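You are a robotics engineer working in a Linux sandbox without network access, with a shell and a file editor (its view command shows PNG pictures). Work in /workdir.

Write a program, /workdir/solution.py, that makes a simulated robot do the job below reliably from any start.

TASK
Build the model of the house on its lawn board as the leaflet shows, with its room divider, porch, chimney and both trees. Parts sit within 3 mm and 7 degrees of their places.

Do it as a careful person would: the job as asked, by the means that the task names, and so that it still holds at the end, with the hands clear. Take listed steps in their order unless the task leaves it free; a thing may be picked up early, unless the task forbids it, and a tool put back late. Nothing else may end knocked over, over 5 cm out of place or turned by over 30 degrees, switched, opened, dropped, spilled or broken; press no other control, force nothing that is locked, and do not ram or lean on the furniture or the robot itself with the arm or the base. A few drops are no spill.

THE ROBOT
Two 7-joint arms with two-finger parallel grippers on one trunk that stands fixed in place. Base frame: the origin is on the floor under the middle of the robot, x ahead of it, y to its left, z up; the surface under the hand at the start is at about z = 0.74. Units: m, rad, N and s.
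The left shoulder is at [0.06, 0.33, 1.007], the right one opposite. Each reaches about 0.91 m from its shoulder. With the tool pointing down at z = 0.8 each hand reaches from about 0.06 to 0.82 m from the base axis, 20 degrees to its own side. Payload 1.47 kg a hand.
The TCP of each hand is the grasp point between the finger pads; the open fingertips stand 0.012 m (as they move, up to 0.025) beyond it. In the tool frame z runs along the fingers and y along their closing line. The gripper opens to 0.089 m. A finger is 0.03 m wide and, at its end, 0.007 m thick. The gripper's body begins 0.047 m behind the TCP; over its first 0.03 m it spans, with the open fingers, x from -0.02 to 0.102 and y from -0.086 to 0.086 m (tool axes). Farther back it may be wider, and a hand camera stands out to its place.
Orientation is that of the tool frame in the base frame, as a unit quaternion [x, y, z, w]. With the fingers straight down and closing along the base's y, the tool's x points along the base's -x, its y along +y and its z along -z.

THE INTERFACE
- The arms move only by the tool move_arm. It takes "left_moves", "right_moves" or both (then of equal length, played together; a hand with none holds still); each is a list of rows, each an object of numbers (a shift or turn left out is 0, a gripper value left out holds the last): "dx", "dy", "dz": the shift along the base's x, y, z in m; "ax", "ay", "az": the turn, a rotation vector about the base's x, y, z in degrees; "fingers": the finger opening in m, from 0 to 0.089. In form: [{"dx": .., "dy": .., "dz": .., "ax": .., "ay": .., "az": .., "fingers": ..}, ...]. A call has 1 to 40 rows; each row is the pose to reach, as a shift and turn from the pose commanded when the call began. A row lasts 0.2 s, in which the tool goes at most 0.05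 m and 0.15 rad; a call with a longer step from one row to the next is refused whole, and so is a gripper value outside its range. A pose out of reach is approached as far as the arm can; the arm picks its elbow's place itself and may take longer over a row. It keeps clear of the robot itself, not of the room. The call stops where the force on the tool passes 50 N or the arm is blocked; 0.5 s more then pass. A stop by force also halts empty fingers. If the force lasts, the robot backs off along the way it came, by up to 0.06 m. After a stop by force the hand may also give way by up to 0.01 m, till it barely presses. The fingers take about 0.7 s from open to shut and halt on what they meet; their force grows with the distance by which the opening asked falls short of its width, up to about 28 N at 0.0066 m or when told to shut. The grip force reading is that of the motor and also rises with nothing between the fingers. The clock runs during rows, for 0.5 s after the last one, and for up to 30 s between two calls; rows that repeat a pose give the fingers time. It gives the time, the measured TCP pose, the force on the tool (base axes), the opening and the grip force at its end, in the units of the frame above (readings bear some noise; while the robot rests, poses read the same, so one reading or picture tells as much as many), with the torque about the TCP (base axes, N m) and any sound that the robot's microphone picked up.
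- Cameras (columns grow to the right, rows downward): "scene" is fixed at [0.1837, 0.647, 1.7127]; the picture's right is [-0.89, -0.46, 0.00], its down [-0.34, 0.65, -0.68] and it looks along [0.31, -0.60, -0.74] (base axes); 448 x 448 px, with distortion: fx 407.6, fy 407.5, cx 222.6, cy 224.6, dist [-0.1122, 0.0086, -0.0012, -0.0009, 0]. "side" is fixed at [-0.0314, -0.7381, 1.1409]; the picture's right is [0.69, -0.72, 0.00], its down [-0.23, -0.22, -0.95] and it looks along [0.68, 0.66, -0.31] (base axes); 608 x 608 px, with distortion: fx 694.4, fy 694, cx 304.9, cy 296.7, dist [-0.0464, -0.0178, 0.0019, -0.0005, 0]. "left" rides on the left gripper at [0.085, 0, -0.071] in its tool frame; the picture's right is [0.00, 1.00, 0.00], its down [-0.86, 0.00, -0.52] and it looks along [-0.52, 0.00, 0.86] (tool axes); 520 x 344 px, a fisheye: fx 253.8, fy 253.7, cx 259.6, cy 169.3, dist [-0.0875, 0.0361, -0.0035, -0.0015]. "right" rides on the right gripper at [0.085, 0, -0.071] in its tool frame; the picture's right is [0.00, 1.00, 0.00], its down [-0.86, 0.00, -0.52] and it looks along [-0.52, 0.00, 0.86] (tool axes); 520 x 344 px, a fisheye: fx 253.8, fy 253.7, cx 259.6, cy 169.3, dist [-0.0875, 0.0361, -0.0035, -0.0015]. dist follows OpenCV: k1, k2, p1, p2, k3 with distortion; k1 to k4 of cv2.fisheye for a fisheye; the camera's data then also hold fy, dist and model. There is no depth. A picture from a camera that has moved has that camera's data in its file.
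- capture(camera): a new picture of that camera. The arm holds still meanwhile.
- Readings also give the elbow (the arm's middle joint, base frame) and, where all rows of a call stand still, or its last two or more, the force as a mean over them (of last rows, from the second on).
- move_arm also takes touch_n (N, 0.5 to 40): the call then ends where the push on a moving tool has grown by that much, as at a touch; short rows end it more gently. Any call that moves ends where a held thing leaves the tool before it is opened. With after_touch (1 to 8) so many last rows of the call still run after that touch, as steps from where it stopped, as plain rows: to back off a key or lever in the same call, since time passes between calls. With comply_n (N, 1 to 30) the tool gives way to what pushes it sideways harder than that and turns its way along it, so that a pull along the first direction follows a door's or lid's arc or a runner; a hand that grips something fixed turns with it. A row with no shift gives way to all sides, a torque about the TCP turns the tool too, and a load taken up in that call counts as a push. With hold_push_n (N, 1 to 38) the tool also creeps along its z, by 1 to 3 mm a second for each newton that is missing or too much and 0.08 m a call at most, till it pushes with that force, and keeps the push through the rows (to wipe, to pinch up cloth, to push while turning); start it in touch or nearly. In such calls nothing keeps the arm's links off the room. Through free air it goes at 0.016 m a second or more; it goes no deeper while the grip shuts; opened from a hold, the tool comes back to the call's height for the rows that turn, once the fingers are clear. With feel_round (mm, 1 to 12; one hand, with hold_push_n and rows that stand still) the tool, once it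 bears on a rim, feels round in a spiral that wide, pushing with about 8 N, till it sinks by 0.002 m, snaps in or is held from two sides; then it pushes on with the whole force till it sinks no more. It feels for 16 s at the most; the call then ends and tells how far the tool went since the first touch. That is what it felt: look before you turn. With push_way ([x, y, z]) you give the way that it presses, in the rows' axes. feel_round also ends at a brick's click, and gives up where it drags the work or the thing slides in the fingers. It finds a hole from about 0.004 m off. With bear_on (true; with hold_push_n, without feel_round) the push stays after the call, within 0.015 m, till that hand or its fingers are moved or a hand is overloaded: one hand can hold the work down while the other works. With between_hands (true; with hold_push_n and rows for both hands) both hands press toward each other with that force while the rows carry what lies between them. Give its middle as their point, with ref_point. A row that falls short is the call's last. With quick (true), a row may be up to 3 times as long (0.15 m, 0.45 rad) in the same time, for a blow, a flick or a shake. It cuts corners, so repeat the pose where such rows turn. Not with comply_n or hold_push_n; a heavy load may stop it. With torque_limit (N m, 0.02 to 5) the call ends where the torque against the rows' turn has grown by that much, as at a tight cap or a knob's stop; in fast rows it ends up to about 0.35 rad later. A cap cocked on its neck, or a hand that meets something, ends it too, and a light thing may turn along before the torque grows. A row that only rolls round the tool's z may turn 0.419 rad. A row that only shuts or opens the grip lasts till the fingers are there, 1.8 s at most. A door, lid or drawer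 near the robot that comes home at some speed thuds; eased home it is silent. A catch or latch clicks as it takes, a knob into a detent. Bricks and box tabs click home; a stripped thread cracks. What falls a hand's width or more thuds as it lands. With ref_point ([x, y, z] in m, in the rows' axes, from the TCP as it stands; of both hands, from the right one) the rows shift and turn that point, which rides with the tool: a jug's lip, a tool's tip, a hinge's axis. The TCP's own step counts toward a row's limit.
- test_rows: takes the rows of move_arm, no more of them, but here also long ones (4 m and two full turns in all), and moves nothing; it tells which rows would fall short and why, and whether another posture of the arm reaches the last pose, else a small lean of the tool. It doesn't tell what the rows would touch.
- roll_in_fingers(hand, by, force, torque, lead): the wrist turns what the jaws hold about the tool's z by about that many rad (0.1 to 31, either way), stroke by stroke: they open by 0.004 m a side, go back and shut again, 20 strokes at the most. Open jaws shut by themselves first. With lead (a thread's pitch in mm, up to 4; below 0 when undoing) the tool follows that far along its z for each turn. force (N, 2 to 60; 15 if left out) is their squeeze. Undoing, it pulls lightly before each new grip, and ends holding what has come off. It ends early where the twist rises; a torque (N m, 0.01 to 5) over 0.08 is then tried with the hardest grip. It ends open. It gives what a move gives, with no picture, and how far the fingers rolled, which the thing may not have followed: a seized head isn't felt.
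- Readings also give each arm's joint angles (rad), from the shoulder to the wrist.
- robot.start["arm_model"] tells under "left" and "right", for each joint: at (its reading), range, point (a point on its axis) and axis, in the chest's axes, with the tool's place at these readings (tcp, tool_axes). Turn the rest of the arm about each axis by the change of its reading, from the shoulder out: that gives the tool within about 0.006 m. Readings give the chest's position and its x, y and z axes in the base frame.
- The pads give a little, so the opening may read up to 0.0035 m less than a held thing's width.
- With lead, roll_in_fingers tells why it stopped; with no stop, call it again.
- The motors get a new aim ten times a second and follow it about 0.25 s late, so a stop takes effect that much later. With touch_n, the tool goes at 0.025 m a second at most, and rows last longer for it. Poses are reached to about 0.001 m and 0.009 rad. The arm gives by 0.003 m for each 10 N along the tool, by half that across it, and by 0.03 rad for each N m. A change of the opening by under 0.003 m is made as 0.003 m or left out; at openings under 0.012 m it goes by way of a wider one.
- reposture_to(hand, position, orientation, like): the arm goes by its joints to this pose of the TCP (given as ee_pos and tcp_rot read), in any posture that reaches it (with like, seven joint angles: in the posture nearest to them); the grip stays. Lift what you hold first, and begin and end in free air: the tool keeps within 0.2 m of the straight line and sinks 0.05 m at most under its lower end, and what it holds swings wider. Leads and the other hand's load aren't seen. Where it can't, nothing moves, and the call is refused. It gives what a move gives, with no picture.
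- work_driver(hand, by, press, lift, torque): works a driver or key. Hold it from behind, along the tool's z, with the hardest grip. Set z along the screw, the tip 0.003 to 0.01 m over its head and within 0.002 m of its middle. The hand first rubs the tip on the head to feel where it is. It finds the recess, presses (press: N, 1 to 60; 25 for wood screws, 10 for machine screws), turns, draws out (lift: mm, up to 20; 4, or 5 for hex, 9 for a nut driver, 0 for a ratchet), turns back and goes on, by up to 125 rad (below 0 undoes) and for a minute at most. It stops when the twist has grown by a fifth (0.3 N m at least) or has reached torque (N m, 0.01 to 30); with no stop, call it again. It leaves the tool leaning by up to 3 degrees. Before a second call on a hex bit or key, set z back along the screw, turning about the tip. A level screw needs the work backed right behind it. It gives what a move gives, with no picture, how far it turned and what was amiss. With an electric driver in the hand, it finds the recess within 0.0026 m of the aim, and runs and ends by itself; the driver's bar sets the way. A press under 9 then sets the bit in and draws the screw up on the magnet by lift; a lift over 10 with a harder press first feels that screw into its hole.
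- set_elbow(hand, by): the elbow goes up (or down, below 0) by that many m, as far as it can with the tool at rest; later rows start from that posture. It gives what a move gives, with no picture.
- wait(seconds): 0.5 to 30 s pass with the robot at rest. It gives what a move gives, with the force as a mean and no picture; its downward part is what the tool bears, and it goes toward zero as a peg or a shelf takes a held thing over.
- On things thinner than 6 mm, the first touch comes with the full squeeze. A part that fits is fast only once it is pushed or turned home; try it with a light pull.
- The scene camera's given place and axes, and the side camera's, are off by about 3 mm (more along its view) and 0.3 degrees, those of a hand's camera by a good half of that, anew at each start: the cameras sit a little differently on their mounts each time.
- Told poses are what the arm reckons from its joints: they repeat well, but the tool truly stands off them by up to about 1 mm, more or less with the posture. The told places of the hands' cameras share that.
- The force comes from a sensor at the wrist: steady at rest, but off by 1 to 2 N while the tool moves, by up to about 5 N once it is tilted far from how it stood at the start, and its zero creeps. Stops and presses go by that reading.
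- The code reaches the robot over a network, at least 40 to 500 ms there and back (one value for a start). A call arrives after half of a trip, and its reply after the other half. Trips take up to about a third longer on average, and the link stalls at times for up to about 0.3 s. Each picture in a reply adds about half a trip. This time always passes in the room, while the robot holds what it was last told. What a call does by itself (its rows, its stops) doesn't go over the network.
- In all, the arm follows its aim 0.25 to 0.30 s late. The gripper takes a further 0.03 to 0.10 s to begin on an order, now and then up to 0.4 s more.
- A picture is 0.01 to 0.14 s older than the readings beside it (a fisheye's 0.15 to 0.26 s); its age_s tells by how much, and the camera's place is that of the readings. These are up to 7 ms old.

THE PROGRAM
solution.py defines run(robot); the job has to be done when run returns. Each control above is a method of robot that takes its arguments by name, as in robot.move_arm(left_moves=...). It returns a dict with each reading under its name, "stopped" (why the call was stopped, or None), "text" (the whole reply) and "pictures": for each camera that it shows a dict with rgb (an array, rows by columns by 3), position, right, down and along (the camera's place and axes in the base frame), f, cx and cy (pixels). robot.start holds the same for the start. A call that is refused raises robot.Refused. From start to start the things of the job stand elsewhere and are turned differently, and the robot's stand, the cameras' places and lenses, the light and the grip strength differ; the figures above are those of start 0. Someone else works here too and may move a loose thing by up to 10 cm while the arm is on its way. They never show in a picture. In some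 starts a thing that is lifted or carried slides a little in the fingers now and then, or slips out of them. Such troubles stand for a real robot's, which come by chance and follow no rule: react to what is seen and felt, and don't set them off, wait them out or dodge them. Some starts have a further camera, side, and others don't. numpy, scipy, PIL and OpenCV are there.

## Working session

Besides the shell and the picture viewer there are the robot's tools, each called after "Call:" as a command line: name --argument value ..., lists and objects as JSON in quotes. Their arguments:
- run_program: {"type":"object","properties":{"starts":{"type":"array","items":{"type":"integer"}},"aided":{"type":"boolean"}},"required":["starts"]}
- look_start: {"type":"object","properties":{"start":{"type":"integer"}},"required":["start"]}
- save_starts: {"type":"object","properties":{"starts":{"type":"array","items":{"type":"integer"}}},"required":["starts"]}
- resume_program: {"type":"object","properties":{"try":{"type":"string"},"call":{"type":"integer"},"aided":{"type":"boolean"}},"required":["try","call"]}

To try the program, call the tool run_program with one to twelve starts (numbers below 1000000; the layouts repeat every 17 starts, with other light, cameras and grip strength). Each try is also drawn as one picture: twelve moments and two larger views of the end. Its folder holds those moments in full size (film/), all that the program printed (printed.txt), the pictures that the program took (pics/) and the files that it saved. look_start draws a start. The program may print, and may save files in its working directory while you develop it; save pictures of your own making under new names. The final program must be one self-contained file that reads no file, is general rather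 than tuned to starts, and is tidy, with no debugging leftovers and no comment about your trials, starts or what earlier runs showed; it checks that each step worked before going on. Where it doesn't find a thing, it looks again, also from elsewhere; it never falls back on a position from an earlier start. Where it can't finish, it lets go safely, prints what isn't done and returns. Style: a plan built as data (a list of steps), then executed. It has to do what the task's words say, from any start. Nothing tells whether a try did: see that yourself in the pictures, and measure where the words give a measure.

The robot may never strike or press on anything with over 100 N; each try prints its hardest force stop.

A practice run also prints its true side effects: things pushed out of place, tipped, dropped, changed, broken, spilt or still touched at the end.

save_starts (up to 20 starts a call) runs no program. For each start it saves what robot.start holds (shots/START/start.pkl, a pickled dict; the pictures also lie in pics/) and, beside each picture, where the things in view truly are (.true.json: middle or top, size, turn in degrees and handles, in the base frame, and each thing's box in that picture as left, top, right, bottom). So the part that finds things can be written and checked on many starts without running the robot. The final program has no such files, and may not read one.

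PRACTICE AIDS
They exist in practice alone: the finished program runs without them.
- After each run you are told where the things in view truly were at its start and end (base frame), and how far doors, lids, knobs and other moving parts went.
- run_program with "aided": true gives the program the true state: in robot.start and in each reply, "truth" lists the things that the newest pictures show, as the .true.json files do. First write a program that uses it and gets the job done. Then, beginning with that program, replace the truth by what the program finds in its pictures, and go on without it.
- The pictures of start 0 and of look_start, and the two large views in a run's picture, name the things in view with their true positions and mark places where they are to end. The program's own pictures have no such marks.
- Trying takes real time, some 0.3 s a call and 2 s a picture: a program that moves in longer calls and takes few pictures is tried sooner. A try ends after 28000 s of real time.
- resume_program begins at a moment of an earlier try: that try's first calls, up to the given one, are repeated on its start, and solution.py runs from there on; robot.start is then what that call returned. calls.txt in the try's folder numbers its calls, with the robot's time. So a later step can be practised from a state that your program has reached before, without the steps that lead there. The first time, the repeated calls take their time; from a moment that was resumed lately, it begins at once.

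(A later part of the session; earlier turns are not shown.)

```bash
cd /workdir; cat src/4_arms.py; cat src/2_models.py
```

```text
# ---------------------------------------------------------------------------- the arms

DOWN = np.diag([-1.0, 1.0, -1.0])
WIDE_OPEN = 0.089
HAND_LENGTH, WRIST_OFFSET, ARM_LENGTH = 0.247, 0.076, 0.649


class Arm:
    """The joints of one arm, and the poses that it can reach."""

    def __init__(self, start, side):
        model = start["arm_model"][side]
        chest = pose(start["chest position"], np.transpose(start["chest axes"]))
        self.zero = np.array(model["at"])
        self.limits = np.transpose(model["range"]) + [[0.2], [-0.2]]
        self.limits[0, [3, 5]] = 0.55, 0.3      # the elbow and the wrist stay a little bent
        self.points = apply(chest, np.array(model["point"]))
        self.axes = unit(np.array(model["axis"]) @ chest[:3, :3].T)
        self.tool = chest @ pose(model["tcp"], np.transpose(model["tool_axes"]))
        self.shoulder = self.points[0]

    def stretch(self, tools):
        """How far the arm must be stretched for these poses of the tool; at 1 it is straight."""
        along = tools[..., :3, 2]
        way = self.shoulder - tools[..., :3, 3] + HAND_LENGTH * along
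        height = np.sum(way * along, axis=-1)
        aside = np.linalg.norm(way - height[..., None] * along, axis=-1)
        return np.hypot(height, aside - WRIST_OFFSET) / ARM_LENGTH

    def roll(self, tools):
        """Roughly the angle of the last joint: zero when the camera is on the far side of the hand."""
        outward = tools[..., :3, 3] - HAND_LENGTH * tools[..., :3, 2] - self.shoulder
        sideways = np.cross(Z, outward)
        return np.arctan2(np.sum(tools[..., :3, 0] * sideways, axis=-1), -np.sum(tools[..., :3, 1] * sideways, axis=-1))

    def forward(self, joints):
        frame, points, axes = np.eye(4), [], []
        for point, axis, rotation in zip(self.points, self.axes, turn(self.axes * (joints - self.zero)[:, None])):
            points.append(apply(frame, point))
            axes.append(frame[:3, :3] @ axis)
            frame = frame @ pose(point - rotation @ point, rotation)
        return frame @ self.tool, np.array(points), np.array(axes)

    def follow(self, path, joints):
        """The joint angles at the end of a path, with the elbow kept as it is; None if it is out of reach."""
        for goal in path:
            for _ in range(25):
                tool, points, axes = self.forward(joints)
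                error = np.r_[goal[:3, 3] - tool[:3, 3], 0.3 * turn_vector(goal[:3, :3] @ tool[:3, :3].T)]
                if np.linalg.norm(error) < MM:
                    break
                slopes = np.vstack([np.cross(axes, tool[:3, 3] - points).T, 0.3 * axes.T]) * (np.arange(7) != 2)
                step = slopes.T @ np.linalg.solve(slopes @ slopes.T + 1e-4 * np.eye(6), error)
                joints = np.clip(joints + step * min(1, 0.4 / np.abs(step).max()), *self.limits)
            else:
                return None
        return joints

    def posture(self, goal):
        """Joint angles with the elbow up that reach a pose, or None."""
        outward = goal[:3, 3] - HAND_LENGTH * goal[:3, 2] - self.shoulder
        heading, mirror = np.arctan2(outward[1], outward[0]), self.axes[0, 2]
        return self.follow([goal], np.array([heading * mirror, 0.4, 0, 1.5, 0, 1.2, -self.roll(goal) * mirror]))


class Hand:
    """Moves one gripper and knows where it is."""

    def __init__(self, robot, side):
        self.robot, self.side, self.arm = robot, side, Arm(robot.start, side)
        self.outward = np.sign(self.arm.shoulder[1])
        self.tool = Thing("tool", None)
        self.read(robot.start)
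        self.mount = inverse(self.frame) @ View(robot.start["pictures"][side], np.eye(4)).frame
        self.correction, self.grey, self.pinch = np.eye(4), np.full(3, 140.0), None

    @property
    def frame(self):
        return self.tool.frame

    def read(self, reply):
        rotation = Rotation.from_quat(reply[f"{self.side}_tcp_rot"]).as_matrix()
        self.tool.frame = pose(reply[f"{self.side}_ee_pos"], rotation)
        self.width, self.joints = reply[f"{self.side}_grip_width"], np.array(reply[f"{self.side}_joint angles"])

    def rows(self, path, **extra):
        rows, twist = [], np.zeros(3)
        for frame in path:
            shift = frame[:3, 3] - self.frame[:3, 3]
            short = np.degrees(turn_vector(frame[:3, :3] @ self.frame[:3, :3].T))
            twist = min(short, short - 360 * unit(short), key=lambda way: np.linalg.norm(way - twist))
            rows.append(dict(zip(("dx", "dy", "dz", "ax", "ay", "az"), np.r_[shift, twist].tolist()), **extra))
        return {f"{self.side}_moves": rows}

    def order(self, control, **arguments):
        try:
            reply = getattr(self.robot, control)(**arguments)
        except self.robot.Refused as refusal:
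            raise Trouble(f"the {self.side} arm refused: {refusal}")
        if control != "test_rows":
            self.read(reply)
        return reply

    def can_follow(self, path):
        return "short" not in self.order("test_rows", **self.rows(path))["text"]

    def move(self, *corners, step=0.035, touch=None, **extra):
        """Goes through these poses in straight lines; tells whether it got there without a touch."""
        path = trace([self.frame, *corners], step) + [corners[-1]]
        for part in np.array_split(path, (len(path) + 19) // 20):
            reply = self.order("move_arm", **self.rows(part, **extra), **({"touch_n": touch} if touch else {}))
            if reply["stopped"] and touch and "as much as was asked" in reply["stopped"]:
                return False
            if reply["stopped"]:
                raise Trouble(reply["stopped"].split(";")[0])
            if "out of reach" in reply["text"]:
                back = 0.015 * unit((self.arm.shoulder - self.frame[:3, 3]) * [1, 1, 0]) + 0.01 * Z
                self.order("move_arm", **self.rows([shifted(self.frame, back)] * 2), touch_n=5)
                raise Trouble(f"the {self.side} hand can't reach that far")
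        if not touch and gap(self.frame, corners[-1])[0] > 0.003:       # the arm had given way to a push before
            self.order("move_arm", **self.rows(trace([self.frame, corners[-1]], 0.01)))
        return True

    def shift(self, way, **options):
        return self.move(shifted(self.frame, way), **options)

    def approach(self, goal):
        """Goes gently to a pose that is close to the table or the work."""
        if not self.move(goal, step=0.005, touch=5):
            if gap(self.frame, goal)[0] > 0.004:
                raise Trouble("the fingers met something")
            self.shift(1.5 * MM * Z)

    def hover(self, height):
        """Feels for the surface that should be this far under the fingertips, and goes to that height over it."""
        start = self.frame
        missed = self.shift(-(height + 0.003) * Z, step=1.5 * MM, touch=3)
        self.move(start if missed else shifted(self.frame, height * Z))

    def rub(self, way, force):
        """Moves along a way while pressing down, and lifts off."""
        path = trace([self.frame, shifted(self.frame, way)], 0.005)
        self.order("move_arm", **self.rows([self.frame] * 3 + path + path[-1:]), hold_push_n=force, push_way=[0, 0, -1])
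        with suppress(Trouble):     # to the robot, what both fingertips have pressed on counts as held
            self.shift(0.015 * Z, step=0.005)

    def grip(self, opening):
        self.order("move_arm", **self.rows([self.frame] * 2, fingers=float(opening)))

    def reposture(self, goal, joints):
        self.order("reposture_to", hand=self.side, position=goal[:3, 3].tolist(), like=joints.tolist(),
                   orientation=Rotation.from_matrix(goal[:3, :3]).as_quat().tolist())

    def outline(self):
        """The fingers and the rest of the gripper as things."""
        opening = round(self.width, 3)
        return [Thing("fingers", finger_shape(opening), self.frame), Thing("body", gripper_shade(opening), self.frame)]

    def look(self):
        view = View(self.robot.capture(camera=self.side)["pictures"][self.side], self.correction)
        self.tool.frame = view.frame @ inverse(self.mount @ self.correction)
        view.grey = self.grey
        return view

    def calibrate(self, views):
        """Finds how the camera really sits, from where the open fingers appear in its pictures."""
        errors = []
        for view in views:
            told = view.frame
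            fingers = Thing("fingers", finger_shape(round(self.width, 4)), told @ inverse(self.mount))
            others, view.grippers = view.grippers, []
            fit([Freedom([view], 3, 0.15, pivot=view.origin), Freedom([fingers], 0.01, 0.01)], [view], [],
                reaches=(10, 6, 4, 2, 2))
            error, view.frame, view.grippers = inverse(told) @ view.frame, told, others
            errors.append(np.r_[error[:3, 3], turn_vector(error[:3, :3])])
        error = np.median(errors, axis=0)
        self.correction, self.grey = pose(error[:3], turn(error[3:])), np.median([view.grey for view in views], axis=0)
        for view in views:
            view.frame = view.frame @ self.correction


# ---------------------------------------------------------------------------- the kit

# Mean and spread of log(red / green), log(blue / green) and log brightness, against the table.
COLOURS = {
    "table": (0.0, 0.0, -0.1, 0.018, 0.018, 0.17),
    "lawn": (-0.26, -0.5, -0.45, 0.03, 0.05, 0.18),
    "soil": (0.2, -0.2, -1.35, 0.06, 0.09, 0.2),
    "floor": (0.23, -0.4, -0.2, 0.025, 0.04, 0.2),
    "white": (0.01, -0.045, 0.0, 0.018, 0.028, 0.28),
    "hole": (0.15, -0.28, -1.3, 0.15, 0.2, 0.45),
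    "wood": (0.2, -0.32, -0.3, 0.03, 0.045, 0.28),
    "yellow": (0.22, -0.96, -0.45, 0.04, 0.13, 0.28),
    "cream": (0.06, -0.15, -0.25, 0.027, 0.04, 0.33),
    "blue": (-0.13, 0.09, -0.45, 0.027, 0.03, 0.3),
    "pane": (-0.05, 0.04, -0.8, 0.06, 0.07, 0.33),
    "red": (0.8, -0.15, -0.8, 0.13, 0.1, 0.3),
    "brick": (0.47, -0.14, -0.7, 0.08, 0.045, 0.25),
    "stone": (0.0, -0.03, -0.2, 0.018, 0.022, 0.25),
    "slate": (-0.05, 0.08, -0.65, 0.02, 0.027, 0.22),
    "orange": (0.5, -0.63, -0.5, 0.05, 0.07, 0.28),
    "bark": (0.22, -0.25, -0.85, 0.07, 0.08, 0.28),
    "needles": (-0.33, -0.24, -0.9, 0.05, 0.05, 0.25),
    "black": (0.01, -0.03, -1.4, 0.04, 0.06, 0.25),
}
COLOUR_NAMES = list(COLOURS)

FOOT = 8            # how deep a foot goes into its slot
BOARD_HEIGHT = 20
STAND_HEIGHT = 18
PITCH = 36 / 55     # slope of the roof
RIDGE = 48.5        # height of the roof's underside, at the ridge, over its lowest edge


def patch(xs, ys, colour, layer=1):
    """A coloured rectangle on a level face."""
    return box(xs, ys, (-1, 0.02 * layer), colour)


def bore(middle, radius):
    return lathe([(radius, -1), (radius, 0.06)], "hole", middle, sides=12)


def slot(middle, length, width=8):
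    (x, y), a, b = middle, length / 2 + 0.1, width / 2 + 0.1
    return patch((x - a, x + a), (y - b, y + b), "hole", layer=3)


def tab(middle, length, width=8, colour="wood", height=FOOT + 1):
    rings = [(-1, 0), (0, 3), (0, height)]
    return Solid([(middle + i * (length / 2 + less), j * (width / 2 + less), z)
                  for less, z in rings for i in (-1, 1) for j in (-1, 1)], colour)


def window(x):
    return box((x - 10.8, x + 10.8), (-4.1, 4.1), (34.3, 58), "pane")


def post(radius, height, colour):
    return lathe([(radius - 1, 0), (radius, 3), (radius, height)], colour)


def board_shape():
    solids = [box((-150, 150), (-100, 100), (-BOARD_HEIGHT, 0), "soil"),
              patch((-150, 150), (-100, 100), "lawn"), patch((-85.2, 85.2), (-30.1, 80.1), "floor", 2),
              patch((-40.2, 40.2), (-72, -30.1), "white", 2), patch((-16.2, 16.2), (-100, -72), "white", 2),
              slot((0, 76), 120), slot((0, -26), 16), slot((-35, 25), 8, 60), slot((50, 53), 18, 18)]
    for side in (-1, 1):
        solids += [slot((81 * side, 25), 8, 80), slot((43 * side, -26), 40),
                   bore((28 * side, -54), 5.2), bore((122 * side, -55), 4.1)]
    return Shape(solids, spacing=5 * MM)


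def roof_shape():
    def slab(section, side, ys, colour):
        return Solid([(x, side * y, RIDGE - PITCH * y + z) for x, z in section for y in ys], colour)

    solids = [box((-96, 96), (-4.8, 4.8), (RIDGE, 63), "slate"),
              slab(itertools.product((40, 60), (4.6, 5.7)), 1, (18, 38), "hole")]
    for side in (-1, 1):
        solids.append(slab(itertools.product((-96, 96), (0, 5.6)), side, (0, 66.2), "slate"))
        solids += [slab([(86 * end, 1), (92 * end, 1), (92 * end, -5.2), (91 * end, -5.2)], side, (0, 66), "white")
                   for end in (-1, 1)]
    return Shape(solids, spacing=4 * MM)


def make_shapes():
    ball = [(19 * np.sin(a), 45 - 19 * np.cos(a)) for a in np.linspace(0.15, np.pi - 0.15, 10)]
    tiers = [[(17, 26.3), (17, 34.3), (8.5, 46)], [(13.5, 44.5), (13.5, 51.5), (7, 66)],
             [(9, 64), (9, 69.5), (2.5, 85)]]
    return {
        "board": board_shape(),
        "rack": Shape([box((-82, 82), (-110, 110), (-STAND_HEIGHT, 0), "wood"),
                       slot((0, -88), 60), slot((-43, -44), 40), slot((43, -44), 40),
                       slot((0, 0), 120), slot((0, 44), 80), slot((0, 88), 80)], spacing=5 * MM),
        "holder": Shape([box((-80, 80), (-50, 50), (-STAND_HEIGHT, 0), "wood"),
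                         slot((-56, -28), 16), bore((0, -28), 5.2), bore((56, -28), 5.2),
                         bore((-56, 28), 4.1), bore((0, 28), 4.1), slot((56, 28), 18, 18)], spacing=4 * MM),
        "divider": Shape([box((-46.5, 46.5), (-4, 4), (FOOT, 68), "yellow"), tab(0, 60)]),
        "door": Shape([box((-12, 12), (-4, 4), (FOOT, 52), "red"), tab(0, 16)], spacing=2 * MM),
        "doorway wall": Shape([box((-76.5, -13), (-4, 4), (FOOT, 75), "cream"),
                               box((13, 76.5), (-4, 4), (FOOT, 75), "cream"),
                               box((-20, 20), (-4, 4), (54, 75), "cream"),
                               tab(-43, 40), tab(43, 40), window(-52), window(52)]),
        "window wall": Shape([box((-76.5, 76.5), (-4, 4), (FOOT, 75), "cream"), tab(0, 120),
                              window(-50), window(0), window(50)]),
        "gable": Shape([plate([(-55, FOOT), (55, FOOT), (55, 75), (0, 111), (-55, 75)], (-4, 4), "blue"),
                        tab(0, 80), window(0)]),
        "column": Shape([post(5, 56, "white"), lathe([(2.6, 55), (2.6, 61.5), (1.8, 64)], "white", sides=12)],
                        spacing=2 * MM),
        "canopy": Shape([box((-23, 23), (-40, 40), (0, 10), "slate")]
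                        + [lathe([(2.9, -0.06), (2.9, 10.06)], "hole", (0, y), 12) for y in (-28, 28)]),
        "roof": roof_shape(),
        "chimney": Shape([tab(0, 17.7, 17.7, "brick", 132), box((-11, 11), (-11, 11), (130.5, 136), "stone")]),
        "maple": Shape([post(4, 28, "bark"), lathe(ball, "orange", sides=24)], spacing=2 * MM),
        "fir": Shape([post(4, 28, "bark")] + [lathe(tier, "needles") for tier in tiers], spacing=2 * MM),
    }


SHAPES = make_shapes()
ROUND = ("column", "maple", "fir")
TURNS_ALIKE = {"roof": 1, "chimney": 4, **dict.fromkeys(ROUND, 24)}

# The ways in which a part can lie on a level surface: turns away from upright.
LYING = {"gable": [(X, 90), (Y, 90), (Y, 147)], "column": [(Y, 90)], "chimney": [(Y, 89)],
         "canopy": [(Y, 90), (X, 90)], "fir": [(Y, 101), (Y, 64)], "maple": [(Y, 70)],
         "roof": [(X, 145), (X, -145), (X, 180)]}


def socket(x, y, degrees=0, z=-FOOT):
    """The pose of a part on a board or stand, from millimetres."""
    return pose(np.array([x, y, z]) * MM, about(Z, degrees))


STOCK = {
    "rack": [("divider", socket(0, -88)), ("doorway wall", socket(0, -44)), ("window wall", socket(0, 0)),
             ("gable", socket(0, 44)), ("gable", socket(0, 88))],
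    "holder": [("door", socket(-56, -28)), ("column", socket(0, -28)), ("column", socket(56, -28)),
               ("chimney", socket(56, 28))],
}
TREE_SOCKETS = [socket(-56, 28), socket(0, 28)]


class Thing:
    """Something on the table and where it is believed to be; it moves with its base, if it has one."""

    def __init__(self, name, shape, local=None, base=None):
        self.name, self.shape, self.local, self.base = name, shape, local, base
        self.grasped = None     # its pose in the fingers when they took it
        self.last, self.misses = None, []       # where it went astray, and where it was sought in vain since

    @property
    def frame(self):
        return self.local if self.base is None else self.base.frame @ self.local

    @frame.setter
    def frame(self, frame):
        self.local = frame if self.base is None else inverse(self.base.frame) @ frame

    @property
    def middle(self):
        return apply(self.frame, self.shape.middle)

    def attach(self, base):
        frame, self.base = self.frame, base
        self.frame = frame

    def lose(self):
        """Forgets where it is, except that it won't be far."""
        self.last, self.misses = self.middle, []
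        self.base = self.local = None

    def doubt(self):
        """Forgets where it is, as it may never have been there."""
        self.misses.append(self.middle)
        self.base = self.local = None

    def odds(self, points):
        """How likely it is to have its middle at these points, from 0 to 1."""
        far = 0 if self.last is None else np.linalg.norm((points - self.last)[..., :2], axis=-1) / 0.2
        missed = sum(np.linalg.norm(points - miss, axis=-1) < 0.03 for miss in self.misses)
        return 0.4 ** missed / (1 + far ** 2)

    def symmetries(self):
        count = TURNS_ALIKE.get(self.name, 2)
        return np.array([pose(rotation=about(Z, 360 * k / count)) for k in range(count)])

    def attitudes(self):
        """The rotations in which it can rest on the table."""
        return [np.eye(3), *(about(*way) for way in LYING.get(self.name, [(X, 90), (Y, 90), (X, 180)]))]

    def resting(self, rotation, level):
        """The pose over the origin in which it touches a level surface."""
        return pose((0, 0, level - (self.shape.hull @ rotation[2]).min()), rotation)

    def error(self, goal):
        """Distance and angle from a pose, allowing for its symmetry."""
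        distance = np.linalg.norm(self.middle - apply(goal, self.shape.middle))
        if self.name in ROUND:
            return distance, slant(self.frame[:3, 2], goal[:3, 2])
        return distance, min(gap(self.frame, goal @ symmetry)[1] for symmetry in self.symmetries())
```

```bash
cd /workdir; cat dev/patch.py; echo ------; cat dev/sb.py; echo ------; cat dev/sr.py; echo -----; cat dev/sg.py; echo ----; cat dev/fx.py; ls; ls tries 2>/dev/null | tail -30
```

```text
# ---- development aids: log, record, checkpoints
import pickle, time, os, base64, traceback
np.set_printoptions(precision=1, suppress=True, linewidth=250)
DEV = dict(calls=0, t=0.0, truth=[], log=None, job=None, hook=None)
TRUE = {'board': 'lawn board', 'divider': 'room divider', 'gable': 'gable wall', 'door': 'model door', 'column': 'porch column', 'fir': 'model fir', 'maple': 'model maple', 'chimney': 'model chimney', 'canopy': 'porch canopy', 'roof': 'model roof', 'holder': 'small parts holder', 'rack': 'wall holder'}
def log(*a):
    DEV['log'].write('%4d %5.0f ' % (DEV['calls'], DEV['t']) + ' '.join(map(str, a)) + '\n'); DEV['log'].flush()
_print = print
def print(*a):
    log('PRINT', *a); text = ' '.join(map(str, a)).split('; the commanded')[0][:110]
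    if text not in DEV.setdefault('said', []): DEV['said'].append(text); _print('[%d]' % DEV['calls'], text)
def vec(a, b):
    return np.r_[(b[:3, 3] - a[:3, 3]) / MM, np.degrees(turn_vector(b[:3, :3] @ a[:3, :3].T))]
def truth(thing):
    c = [t for t in DEV['truth'] if t['name'] == TRUE.get(thing.name, thing.name)]
    if not c or (thing.base or thing).local is None: return ''
    t = min(c, key=lambda t: np.linalg.norm(t['centre'] - thing.middle))
    return 'true%s t%s' % ((thing.middle - t['centre']) / MM, t['tilt'])
class Recorder:
    def __init__(s, robot):
        s.r, s.start, s.Refused = robot, robot.start, robot.Refused
        s.f = None if vars(robot).get('fake') else open('rec.pkl', 'wb')
        s.save('start', {}, robot.start)
    def save(s, name, k, rep):
        if s.f:
            rep = dict(rep); rep['pictures'] = {c: {a: b for a, b in p.items() if a != 'rgb'} for c, p in (rep.get('pictures') or {}).items()}
            pickle.dump((name, k, rep), s.f); s.f.flush()
    def __getattr__(s, name):
        def call(**k):
            DEV['calls'] += 1
            if DEV['t'] - DEV.setdefault('t1', DEV['t']) > globals().get('CAP', 1500): raise SystemExit('dev time cap')
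            if time.time() - DEV['t0'] > globals().get('REAL', 3300): raise SystemExit('dev real time cap')
            try: rep = getattr(s.r, name)(**k)
            except s.Refused as e:
                s.save(name, k, {'refused': str(e)}); log('REFUSED', name, e); raise
            s.save(name, k, rep); DEV['t'] = rep.get('time_s', DEV['t']); DEV['last'] = rep
            if name == 'capture': DEV['truth'] = rep.get('truth', [])
            extra = [l for l in rep['text'].split('\n') if l and not l.startswith(('time_s', 'left_', 'right_', 'chest', 'truth')) and 'joints allow' not in l]
            if name != 'capture' and extra and extra != ['every row is in reach']: log('   text', name, ' / '.join(extra)[:260])
            return rep
        return call
def wrap(cls, name):
    def deco(f):
        old = getattr(cls, name); setattr(cls, name, lambda *a, **k: f(old, *a, **k))
    return deco
@wrap(Hand, 'move')
def _(old, h, *c, **k):
    a = h.frame
    try: return old(h, *c, **k)
    finally:
        r = DEV['last']
        log('  move', h.side[0], 'by', vec(a, c[-1])[:3], 'err', vec(c[-1], h.frame), 'F', r.get(h.side + '_wrist_force'), 'w%.1f' % (h.width / MM), k.get('touch', ''))
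@wrap(Hand, 'grip')
def _(old, h, o):
    old(h, o); log('  grip', h.side[0], o, 'w%.1f' % (h.width / MM), 'F', DEV['last'][h.side + '_wrist_force'])
@wrap(Hand, 'reposture')
def _(old, h, g, q):
    old(h, g, q); log('  repo', h.side[0], g[:3, 3] / MM, 'err', vec(g, h.frame), 'like', q, 'got', np.array(DEV['last'][h.side + '_joint angles']))
@wrap(Hand, 'calibrate')
def _(old, h, v):
    old(h, v); log('calib', h.side, vec(np.eye(4), h.correction), h.grey)
@wrap(Job, 'look')
def _(old, j, h, *a, **k):
    v = old(j, h, *a, **k); v.truth, v.call, v.side, v.hands = DEV['truth'], DEV['calls'], h.side, [(e.frame, e.width) for e in j.hands]; return v
_fit = fit
def fit(freedoms, views, things, **k):
    before = [f.members[0].frame for f in freedoms]
    counts = _fit(freedoms, views, things, **k)
    out = []
    if DEV.get('quiet'): return counts
    for f, b in zip(freedoms, before):
        m = f.members[0]
        if isinstance(m, Thing):
            out.append('%s %s %s c%.2f %s' % (m.name, vec(b, m.frame), sum(counts[t] for t in f.members), colour_match(f.members, views, things)[0], truth(m)))
        else: out.append('cam %s' % vec(b, m.frame))
    if things and not (len(freedoms) == 1 and freedoms[0].members[0].base): log('  fit', [v.call for v in views], ' | '.join(out))
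    if DEV['hook']: DEV['hook'](freedoms, views, things, counts)
    return counts
@wrap(Scene, 'locate')
def _(old, s, root, views, *a):
    ev = s.everything; t = time.time(); before = root.local; DEV['quiet'] = True; DEV['weighs'] = []
    rec = dict(part=ev.index(root), table=s.table, bounds=s.bounds, things=[(t.local, ev.index(t.base) if t.base in ev else None) if t.base is None or t.base in ev else (None, None) for t in ev],
               views=[dict(call=v.call, side=v.side, frame=v.frame, grey=v.grey, focal=v.focal, centre=v.centre, distortion=v.distortion, hands=v.hands, truth=v.truth) for v in views])
    try: r = old(s, root, views, *a)
    finally: DEV['quiet'] = False
    rec['old'] = root.local if r else None
    with open(DEV.get('casedir', '') + 'finds.pkl', 'ab') as f: pickle.dump(rec, f)
    keep, DEV['truth'] = DEV['truth'], [t for v in views for t in v.truth]
    log(' locate', root.name, '%d views' % len(views), r, *((root.middle / MM, 'tilt %.0f' % slant(root.frame[:3, 2], Z), truth(root), 'NEW' if before is None else vec(before, root.frame)) if r else ()), DEV['weighs'], '%.1fs' % (time.time() - t))
    DEV['truth'] = keep; return r
@wrap(Scene, 'weigh')
def _(old, s, root, views):
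    r = old(s, root, views); DEV.get('weighs', []).append('%d/%.2f' % r); return r
@wrap(Job, 'take')
def _(old, j, part, plan):
    h = plan.hand; a, b = plan.start @ plan.hold, plan.goal @ plan.hold
    log('TAKE', part.name, h.side, 'tilt %.0f/%.0f stretch %.2f/%.2f' % (slant(a[:3, 2], -Z), slant(b[:3, 2], -Z), h.arm.stretch(a), h.arm.stretch(b)), 'hold', plan.hold[:3, 3] / MM, 'to', plan.goal[:3, 3] / MM)
    DEV['grasp'] = (None,)
    return old(j, part, plan)
@wrap(Job, 'sight')
def _(old, j, hands, part, base, *a, **k):
    r = old(j, hands, part, base, *a, **k)
    if base: rel = inverse(base.frame) @ part.frame; log(' sight', '%.2f' % r, part.name, 'on', base.name, rel[:3, 3] / MM, 'lean', np.degrees(rel[:2, 2]), 'yaw %.1f' % np.degrees(np.arctan2(rel[1, 0], rel[0, 0])), truth(part))
    return r
@wrap(Scene, 'track')
def _(old, s, part, base, views, *a, **k):
    ev = s.everything; held = part.base.name == 'tool'
    if held and DEV.get('grasp', (None,))[0] is not part: DEV['grasp'] = (part, part.local)
    if not held: DEV['grasp'] = (None,)
    rec = dict(part=ev.index(part), base=ev.index(base) if base else None, table=s.table, tool=part.base.frame if held else None, grasp=DEV['grasp'][-1], truth=DEV['truth'],
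               things=[(t.local, ev.index(t.base) if t.base in ev else None) for t in ev],
               views=[dict(call=v.call, side=v.side, frame=v.frame, grey=v.grey, focal=v.focal, centre=v.centre, distortion=v.distortion, hands=v.hands) for v in views])
    with open(DEV.get('sightfile', 'sights.pkl'), 'ab') as f: pickle.dump(rec, f)
    r = old(s, part, base, views, *a, **k)
    c = [t for t in DEV['truth'] if t['name'] == TRUE.get(part.name, part.name)]
    if held and c:
        t = min(c, key=lambda t: np.linalg.norm(t['centre'] - part.middle)); g = DEV['grasp'][1]
        log('  inhand', part.name, 'true', (apply(inverse(part.base.frame), np.array(t['centre'])) - apply(g, part.shape.middle)) / MM,
            'est', (apply(part.local, part.shape.middle) - apply(g, part.shape.middle)) / MM, vec(g, part.local)[3:], 'tilt', t['tilt'], '%.0f' % slant((part.base.frame @ g)[:3, 2], Z))
    return r
def state(j):
    ev = j.scene.everything
    return dict(things=[(t.local, ev.index(t.base) if t.base in ev else None) for t in ev], table=j.scene.table, area=j.scene.area, bounds=j.scene.bounds, pulls=j.pulls,
                built=[(ev.index(p), s.__dict__) for p, s in j.built.items()], hands=[(h.mount, h.correction, h.grey) for h in j.hands])
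def restore(j, st):
    ev = j.scene.everything
    for t, (l, b) in zip(ev, st['things']): t.local, t.base = l, None if b is None else ev[b]
    j.scene.table, j.scene.area, j.pulls = st['table'], st['area'], st['pulls']
    j.scene.bounds = st.get('bounds', j.scene.bounds)
    j.built = {ev[i]: Seat(**s) for i, s in st['built']}
    for h, v in zip(j.hands, st['hands']): h.mount, h.correction, h.grey = v
DEPTH = [0]
for _name in {step[0] for step in PLAN}:
    @wrap(Job, _name)
    def _(old, j, *a, _name=_name):
        if not DEPTH[0]:
            DEV['job'] = j; k = DEV['step'] = DEV.get('step', -1) + 1
            if DEV.get('resume'): restore(j, DEV.pop('resume'))
            log('STEP', k, _name, *a[:1], j.scene.area.ravel() / MM if k == 1 else '', 'real %.0f cpu %.0f' % (time.time() - DEV['t0'], time.process_time()))
            if k and DEV.get('save'): pickle.dump(dict(state=state(j), step=k, call=DEV['calls'], start=DEV['start']), open('step%d.pkl' % k, 'wb'))
        DEPTH[0] += 1
        try: return old(j, *a)
        finally: DEPTH[0] -= 1
DROPPED = set()
@wrap(Job, 'carry')
def _(old, j, hand, part, goal, route=None):
    if 'DROP' in globals() and route and part not in DROPPED and (part.name.split()[0] in DROP[1] or DROP[1] == 'all'):
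        DROPPED.add(part); rng = DEV.setdefault('rng', np.random.default_rng(int(abs(DEV['seed']) * 1e6)))
        if rng.random() < DROP[0]:
            old(j, hand, part, goal, route[:max(1, int(len(route) * rng.uniform(0.15, 0.9)))])
            hand.read(hand.robot.move_arm(**hand.rows([shifted(hand.frame, k * 0.004 * unit(route[-1][:3, 3] - route[0][:3, 3])) for k in range(1, 7)], fingers=min(hand.pinch.width + 0.005, WIDE_OPEN))))
            hand.shift(0.03 * Z); hand.grip(0)
            raise Trouble('FORCED DROP')
    return old(j, hand, part, goal, route)
@wrap(Job, 'build')
def _(old, j, name, seat):
    try: old(j, name, seat)
    except Trouble as e:
        if 'DROP' not in globals(): raise
        raise SystemExit('GAVE UP %s' % e)
_run = run
def run(robot):
    DEV['log'] = open(vars(robot).get('logfile', 'log.txt'), 'w'); DEV['t0'] = time.time(); DEV['save'] = not vars(robot).get('fake')
    r = Recorder(robot); DEV['seed'] = sum(r.start['left_ee_pos']) + np.mean(r.start['pictures']['left']['rgb'])
    if 'RESUME' in globals():
        ck = pickle.loads(base64.b64decode(RESUME)); DEV['resume'], DEV['step'], DEV['calls'] = ck['state'], ck['step'] - 1, ck['call']
        del PLAN[:ck['step']]
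        now = r.wait(seconds=0.5); r.start = {**ck['start'], **{k: v for k, v in now.items() if k != 'pictures'}}
    DEV['start'] = {'arm_model': r.start['arm_model'], 'pictures': {h: {**r.start['pictures'][h], 'rgb': np.zeros((2, 2, 3))} for h in HANDS}}
    if 'LAST' in globals(): del PLAN[LAST + 1 - (DEV.get('step', -1) + 1):]
    try: _run(r)
    except SystemExit as e: print(e)
    except Exception:
        log(traceback.format_exc()); print('CRASH', traceback.format_exc().strip().split('\n')[-1])
    log('END real %.0f cpu %.0f' % (time.time() - DEV['t0'], time.process_time()))
@wrap(Job, 'choose')
def _(old, j, part, goal):
    if part.base is None:
        c = [t for t in DEV['truth'] if t['name'] == TRUE.get(part.name, part.name)]
        pickle.dump(dict(state=state(j), part=j.scene.everything.index(part), goal=goal, start=DEV['start'], truth=c), open(DEV.get('casedir', '') + 'case%d.pkl' % DEV['calls'], 'wb'))
    return old(j, part, goal)
@wrap(Job, 'withdraw')
def _(old, j):
    import sys
    if sys.exc_info()[1] is not None and not isinstance(sys.exc_info()[1], Trouble): log(traceback.format_exc()); print('CRASH', traceback.format_exc().strip().split('\n')[-3][:100])
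    return old(j)
@wrap(Job, 'slide')
def _(old, j, part):
    log('SLIDE', part.name); return old(j, part)
@wrap(Hand, 'rub')
def _(old, h, way, force):
    a = h.frame; old(h, way, force); log('  rub', way / MM, vec(a, h.frame)[:3])
@wrap(Job, 'hand_over')
def _(old, j, part, *a):
    log('HANDOVER', part.name); return old(j, part, *a)
@wrap(Job, 'set_aside')
def _(old, j, hand, part):
    log('SET ASIDE', part.name); return old(j, hand, part)
@wrap(Planner, 'route')
def _(old, *a):
    if 't0' in DEV and time.time() - DEV['t0'] > globals().get('REAL', 3300): raise SystemExit('dev real time cap')
    return old(*a)
@wrap(Job, 'find')
def _(old, j, root):
    try: return old(j, root)
    except Trouble as e:
        if 'DROP' in globals() and 'nowhere' in str(e): raise SystemExit(str(e))
        raise
@wrap(Hand, 'hover')
def _(old, h, height):
    a = h.frame; old(h, height); log('  hover', '%.1f' % (height / MM), vec(a, h.frame)[:3])
------
# sb.py k/n out run-patterns : standing-part tracks; saves (run, call, name, share, colour, size, truth error, tilt est, tilt true, moved)
import sys,glob,pickle,numpy as np,sg,fx
from finds import S
k,n=map(int,sys.argv[1].split('/'));rows=[]
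runs=['%d.%s'%(int(d.split('/')[-1][:3]),d.split('start')[1]) for p in sys.argv[3:] for d in sorted(glob.glob('/workdir/runs/'+p))]
for run in runs[k::n]:
    try: recs=sg.sights(run)
    except Exception: continue
    for i,r in enumerate(recs):
        if r['tool'] is not None or r['base']!=0: continue
        sc,part,base,views=sg.load(run,r);f0=part.frame;many=sum(o['views'][-1]['call']==r['views'][-1]['call'] for o in recs)>1
        c0=S.colour_match([part],views,sc.known);e0=sg.error(r,part)
        s=sc.track(part,base,views,settled=many);c=S.colour_match([part],views,sc.known)
        rows.append(dict(run=run,call=r['views'][-1]['call'],name=part.name,many=many,share=s,c0=c0[0],colour=c[0],size=c[1],e0=e0,e=sg.error(r,part),moved=part.error(f0)))
pickle.dump(rows,open(sys.argv[2],'wb'))
------
import pickle,numpy as np
R=[r for k in (0,1) for r in pickle.load(open('/tmp/sb%d.pkl'%k,'rb'))]
bad=lambda r:r['e0'] is not None and (np.linalg.norm(r['e0'][:3])>6 or abs(r['e0'][3]-r['e0'][4])>4)
for name in sorted({r['name'] for r in R}):
  for many in (False,True):
    G=[r for r in R if r['name']==name and not bad(r) and r['many']==many and r['size']>=0]
    if G: print('%-13s %d n%3d'%(name,many,len(G)),*('%s %s'%(k,np.percentile([r[k] for r in G],(0,5,50)).round(2)) for k in ('share','colour','size')),'moved',np.max([r['moved'] for r in G],axis=0).round(4))
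for r in [r for r in R if bad(r)][:40]: print('BAD',r['run'],r['call'],r['name'],int(r['many']),'share %.2f colour %.2f/%.2f size %.0f'%(r['share'],r['c0'],r['colour'],r['size']),r['e0'],r['e'])
-----
# sg.py run:call ... : re-runs recorded tracks (sights.pkl); picture in view/a.png
import sys,pickle,cv2,numpy as np,fx,replay,functools
from finds import S,mont,TRUE
@functools.lru_cache(4)
def sights(run):
    f=open(replay.rundir(run)+'/sights.pkl','rb');out=[]
    while True:
        try: out.append(pickle.load(f))
        except Exception: return out
def load(run,r):
    pics=fx.index(run)[0];sc=S.Scene();ev=sc.everything;sc.table=r['table'];part=ev[r['part']]
    for t,(l,b) in zip(ev,r['things']): t.local,t.base=l,None if b is None else ev[b]
    if r['tool'] is not None: part.base=S.Thing('tool',None,r['tool']);part.grasped=r['grasp']
    views=[]
    for d in r['views']:
        v=S.View.__new__(S.View);v.__dict__.update(d);v.image=cv2.imread(pics[d['call']])[...,::-1].astype(np.float32);v._maps=None;v.table=sc.table
        v.grippers=[t for f,w in d['hands'] for t in (S.Thing('fingers',S.finger_shape(round(w,3)),f),S.Thing('body',S.gripper_shade(round(w,3)),f))];views.append(v)
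    return sc,part,None if r['base'] is None else ev[r['base']],views
def error(r,part):
    c=[t for t in r['truth'] if t['name']==TRUE.get(part.name,part.name)]
    if not c: return None
    t=min(c,key=lambda t:np.linalg.norm(t['centre']-part.middle));return np.r_[(part.middle-t['centre'])*1e3,S.slant(part.frame[:3,2],S.Z),t['tilt']].round(1)
if __name__=='__main__':
    ims=[]
    for a in sys.argv[1:]:
        run,call,*name=a.split(':')
        for r in sights(run):
            if r['views'][-1]['call']==int(call) and (not name or fx.NAMES[r['part']].startswith(name[0])):
                sc,part,base,views=load(run,r);e0=error(r,part);s=sc.track(part,base,views,settled=r.get('settled',bool(name)),levels=r.get('levels',()));print(a,part.name,'%.2f'%s,e0,error(r,part))
                ims+=[replay.draw(S,v,[part],sc.known,part,300,pad=22) for v in views]
    mont(ims,'/workdir/view/a.png',4)
----
# fx.py run.start:call:name ... : re-runs recorded locates; picture in view/a.png
import pickle,glob,os,sys,cv2,numpy as np,replay,functools,time
import finds
from finds import S,err,crop,mont
@functools.lru_cache(4)
def index(run):
    d=replay.rundir(run);R=replay.records(d);caps=[k for k,r in enumerate(R) if r[0]=='capture']
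    pics=sorted((p for p in glob.glob(d+'/pics/*.png') if not os.path.basename(p).startswith('000_')),key=lambda p:int(os.path.basename(p).split('_')[0]))[-len(caps):]
    f=open(d+'/finds.pkl','rb');recs=[]
    while True:
        try: recs.append(pickle.load(f))
        except Exception: break
    return dict(zip(caps,pics)),recs
NAMES=[t.name for t in S.Scene().everything]
def get(run,r):
    pics=index(run)[0];r=dict(r,views=[dict(v,image=cv2.imread(pics[v['call']])[...,::-1]) for v in r['views']])
    f='/tmp/fx_%d.pkl'%os.getpid();pickle.dump(r,open(f,'wb'));return finds.load(f)
def load(a,k=0):
    run,call,name=a.split(':')[:3];k=int((a.split(':')+[0])[3])
    return get(run,[r for r in index(run)[1] if r['views'][-1]['call']==int(call) and NAMES[r['part']].startswith(name)][k])
if __name__=='__main__':
    ims=[]
    for n in sys.argv[1:]:
        r,sc,part,views,truth=load(n);W=[];m=sc.measure
        def measure(root,views):
            x=m(root,views);e=err(root,root.frame,truth);W.append('%d/%d c%.2f%s(%.0f,%.0f)'%(*x,S.colour_match(sc.group(root),views,sc.known)[0],'p' if root.name not in sc.stands and sc.is_propped(root) else '',*e));return x
        sc.measure=measure;ok=sc.locate(part,views);print(n,' '.join(W),'=>',ok and np.round(err(part,part.local,truth)),{(tuple(np.round(t['centre'],3).tolist()),t['tilt']) for t in truth})
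        if not ok: part.local=None;ims.append(crop(part,views,np.array(truth[0]['centre']),n,300));continue
        c=part.middle;v=min(views,key=lambda v:np.linalg.norm(c-v.origin)*(1+np.linalg.norm(v.project(c)-v.centre)/200))
        ims.append(replay.draw(S,v,[part],sc.known,part,300,pad=20))
    mont(ims,'/workdir/view/a.png',5)
data
dev
pics
runs
shots
solution.py
src
start0
view
```

```bash
cd /workdir; cat src/1_geometry.py; cat dev/ed.py dev/mk.py dev/build.py dev/lg.sh
```

```text
"""Builds the model house on its lawn board, in the order of the leaflet.

The program keeps a small 3D model of every part, fits these models to the pictures of the
two hand cameras, and plans each grasp against them.  Lengths are in metres, except in the
part drawings and wherever MM stands beside a number.
"""
import itertools
from contextlib import suppress
from dataclasses import dataclass
from functools import cached_property, lru_cache

import cv2
import numpy as np
from scipy.optimize import linprog
from scipy.spatial import ConvexHull
from scipy.spatial.transform import Rotation

MM = 1e-3
X, Y, Z = np.eye(3)
HANDS = ("left", "right")


class Trouble(Exception):
    """A step did not work out as planned."""


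# ---------------------------------------------------------------------------- geometry

def unit(vectors):
    return vectors / (np.linalg.norm(vectors, axis=-1, keepdims=True) + 1e-12)


def turn(vectors):
    """Rotation matrices of rotation vectors."""
    return Rotation.from_rotvec(vectors).as_matrix()


def turn_vector(matrices):
    return Rotation.from_matrix(matrices).as_rotvec()


def about(axis, degrees):
    return turn(np.radians(degrees) * np.asarray(axis, float))


def pose(position=(0, 0, 0), rotation=np.eye(3)):
    matrix = np.eye(4)
    matrix[:3, :3], matrix[:3, 3] = rotation, position
    return matrix


def inverse(frame):
    return pose(-frame[:3, :3].T @ frame[:3, 3], frame[:3, :3].T)


def apply(frame, points):
    return points @ frame[:3, :3].T + frame[:3, 3]


def shifted(frame, shift):
    return pose(frame[:3, 3] + shift, frame[:3, :3])


def turned(frame, rotation, pivot):
    return pose(pivot + rotation @ (frame[:3, 3] - pivot), rotation @ frame[:3, :3])


def between(first, second, share):
    rotation = turn(share * turn_vector(second[:3, :3] @ first[:3, :3].T)) @ first[:3, :3]
    return pose((1 - share) * first[:3, 3] + share * second[:3, 3], rotation)


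def trace(corners, step, angle=7.5):
    """Poses in small steps along straight lines through these ones, without the first."""
    path = []
    for first, second in zip(corners, corners[1:]):
        count = int(np.max(np.divide(gap(first, second), (step, angle)))) + 1
        path += [between(first, second, (k + 1) / count) for k in range(count)]
    return path


def gap(first, second):
    """Distance and angle in degrees between two poses."""
    angle = np.linalg.norm(turn_vector(second[:3, :3] @ first[:3, :3].T))
    return np.linalg.norm(second[:3, 3] - first[:3, 3]), np.degrees(angle)


def slant(first, second):
    """Angle in degrees between two unit vectors."""
    return np.degrees(np.arccos(np.clip(first @ second, -1, 1)))


def swing(first, second):
    """The smallest rotation that takes one unit vector to another."""
    return about(unit(np.cross(first, second)), slant(first, second))


def upright(frame):
    return pose(frame[:3, 3], swing(frame[:3, 2], Z) @ frame[:3, :3])


class Solid:
    """A convex body of one colour, given by its corners in millimetres."""

    def __init__(self, corners, colour):
        self.corners, self.colour = np.array(corners, float) * MM, colour
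        hull = ConvexHull(self.corners)
        normals = hull.equations[:, :3]
        kinds, face = np.unique(np.argmax(normals @ normals.T > 0.99999, axis=1), return_inverse=True)
        self.planes = hull.equations[kinds]
        self.triangles, self.normals = self.corners[hull.simplices], normals
        self.edges = [(*self.corners[np.delete(hull.simplices[i], k)], normals[i], normals[j])
                      for i, others in enumerate(hull.neighbors) for k, j in enumerate(others)
                      if face[i] < face[j]]


def box(xs, ys, zs, colour):
    return Solid(list(itertools.product(xs, ys, zs)), colour)


def plate(outline, ys, colour):
    """A plate with this outline in x and z."""
    return Solid([(x, y, z) for x, z in outline for y in ys], colour)


def lathe(profile, colour, middle=(0, 0), sides=20):
    """A round body from pairs of radius and height."""
    angles = np.arange(sides) * 2 * np.pi / sides
    return Solid([(middle[0] + r * np.cos(a), middle[1] + r * np.sin(a), z)
                  for r, z in profile for a in angles], colour)


class Shape:
    """A union of solids, with points along its edges and on its surface."""

    def __init__(self, solids, spacing=3 * MM):
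        self.planes = np.vstack([solid.planes for solid in solids])
        counts = [len(solid.planes) for solid in solids]
        self.firsts = np.cumsum([0] + counts[:-1])
        self.owner = np.repeat(np.arange(len(solids)), counts)
        self.colours = np.array([COLOUR_NAMES.index(solid.colour) for solid in solids])
        corners = np.vstack([solid.corners for solid in solids])
        self.hull = corners[ConvexHull(corners).vertices]
        self.middle = (corners.min(0) + corners.max(0)) / 2
        self.radius = np.linalg.norm(corners - self.middle, axis=1).max()
        random = np.random.default_rng(0)
        self._sample_edges(solids, spacing, random)
        self._sample_surface(solids, spacing, random)

    def _sample_edges(self, solids, spacing, random):
        rows = []
        for start, end, first, second in (edge for solid in solids for edge in solid.edges):
            length = np.linalg.norm(end - start)
            count = max(1, round(length / spacing * 2))
            for share in (np.arange(count) + 0.5) / count:
                rows.append([*(start + share * (end - start)), *unit(end - start), *first, *second,
                             length / count * random.random() ** -1])
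        rows = np.array(rows)
        rows = rows[self.depth(rows[:, :3]) > -0.3 * MM]
        self.edge_points, self.edge_ways = rows[:, :3], rows[:, 3:6]
        self.edge_normals, self.edge_rank = (rows[:, 6:9], rows[:, 9:12]), rows[:, 12]
        self.edge_sharp = np.sum(rows[:, 6:9] * rows[:, 9:12], axis=1) < 0.8

    def _sample_surface(self, solids, spacing, random):
        triangles = np.vstack([solid.triangles for solid in solids])
        normals = np.vstack([solid.normals for solid in solids])
        colours = np.repeat(self.colours, [len(solid.triangles) for solid in solids])
        sides = triangles[:, 1:] - triangles[:, :1]
        areas = np.linalg.norm(np.cross(sides[:, 0], sides[:, 1]), axis=1) / 2
        count = max(600, int(areas.sum() / spacing ** 2))
        chosen = random.choice(len(areas), count, p=areas / areas.sum())
        points = np.einsum("nk,nkd->nd", random.dirichlet(np.ones(3), count), triangles[chosen])
        outer = self.depth(points + 0.01 * MM * normals[chosen]) > 0
        self.points, self.normals = points[outer], normals[chosen][outer]
        self.point_colours, self.area = colours[chosen][outer], areas.sum() * outer.mean()
        self.cloud = np.vstack([self.points, self.edge_points[self.edge_sharp][::2], self.hull])
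        self.centre = self.points.mean(axis=0)

    def facing(self, way):
        """Points on the faces and edges that are turned some way."""
        edges = np.maximum(*(normals @ way for normals in self.edge_normals)) > 0.3
        return np.vstack([self.points[self.normals @ way > 0.3], self.edge_points[edges]])

    def depth(self, points):
        """Roughly how far the points lie outside the shape; below zero they are inside."""
        heights = points @ self.planes[:, :3].T + self.planes[:, 3]
        return np.maximum.reduceat(heights, self.firsts, axis=1).min(axis=1)

    def cast(self, origin, ways):
        """Distance, colour and surface normal where rays meet the shape."""
        slopes = ways @ self.planes[:, :3].T
        slopes[slopes == 0] = 1e-12
        reach = -(origin @ self.planes[:, :3].T + self.planes[:, 3]) / slopes
        entries = np.where(slopes < 0, reach, -np.inf)
        enter = np.maximum.reduceat(entries, self.firsts, axis=1)
        leave = np.minimum.reduceat(np.where(slopes > 0, reach, np.inf), self.firsts, axis=1)
        enter[(enter > leave) | (enter < 0)] = np.inf
        solid = enter.argmin(axis=1)
        plane = np.where(self.owner == solid[:, None], entries, -np.inf).argmax(axis=1)
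        return enter.min(axis=1), self.colours[solid], self.planes[plane, :3]


def within(corners, frame, cloud, margin):
    """Those points of a cloud that lie in the box round some corners, in the frame of these corners."""
    outer = apply(frame, corners)
    for axis in (2, 1, 0):
        values = cloud[:, axis]
        cloud = cloud[(values > outer[:, axis].min() - 2 * abs(margin)) & (values < outer[:, axis].max() + 2 * abs(margin))]
    points = apply(inverse(frame), cloud)
    return points[np.all((points > corners.min(axis=0) - margin) & (points < corners.max(axis=0) + margin), axis=1)]


def touches(shape, frame, cloud, margin):
    points = within(shape.hull, frame, cloud, margin)
    return bool(len(points)) and shape.depth(points).min() < margin
def sub(f,a,b,n=1):
    f='/workdir/'+f;s=open(f).read(); assert s.count(a)>=1,(f,a); open(f,'w').write(s.replace(a,b,n))
def between(f,a,b,new):
    f='/workdir/'+f;s=open(f).read(); i=s.index(a); j=s.index(b,i) if b else len(s); open(f,'w').write(s[:i]+new+s[j:])
G,M,V,A,S,P,J=['src/%s.py'%n for n in ('1_geometry','2_models','3_vision','4_arms','5_scene','6_planner','7_job')]
# mk.py [last=N] [resume=run/stepK.pkl] : solution.py with the development aids
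import build,sys,base64,pickle
o=dict(a.split('=') for a in sys.argv[1:]);s=build.source(9,['/workdir/dev/patch.py']+([o['extra']] if 'extra' in o else []))
if 'last' in o: s+='\nLAST=%s\n'%o['last']
if 'drop' in o: s+='\nDROP=(%s,%r)\nCAP=3000\n'%tuple(o['drop'].split(':'))
if 'resume' in o:
    b=open(o['resume'],'rb').read();s+='\nRESUME=%r\n'%base64.b64encode(b);print('call',pickle.loads(b)['call'])
open('/workdir/solution.py','w').write(s)
import glob,sys,os
def source(upto=9,extra=()):
    return ''.join(open(f).read() for f in sorted(glob.glob(os.environ.get('SRC','/workdir/src')+'/[0-9]_*.py')) if int(f.split('/')[-1][0])<=upto)+''.join('\n\n'+open(f).read() for f in extra)
def load(upto=9):
    import types
    m=types.ModuleType('sol');sys.modules['sol']=m
    open('/tmp/sol_%d.py'%upto,'w').write(source(upto))
    exec(compile(source(upto),'/tmp/sol_%d.py'%upto,'exec'),m.__dict__);return m
if __name__=='__main__':
    open('/workdir/solution.py','w').write(source(9,sys.argv[1:]))
#!/bin/bash
# lg.sh run.start from to [all]
d=$(ls -d /workdir/runs/$(printf %03d ${1%.*})_start${1#*.})
awk -v a=$2 -v b=$3 '$1>=a && $1<=b' $d/log.txt | { if [ -z "$4" ]; then grep -v "  move\|  repo\|   fit\|inhand\|locate \(board\|rack\|holder\) . views True\|locate .* 8 views True.*\] \['[0-9/.]*'\] "; else cat; fi; } | sed "s/ \+/ /g; s/'0\/0.00',\? \?//g; s/'//g; s/\[ /[/g" | cut -c1-${W:-190} | uniq -f2
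```

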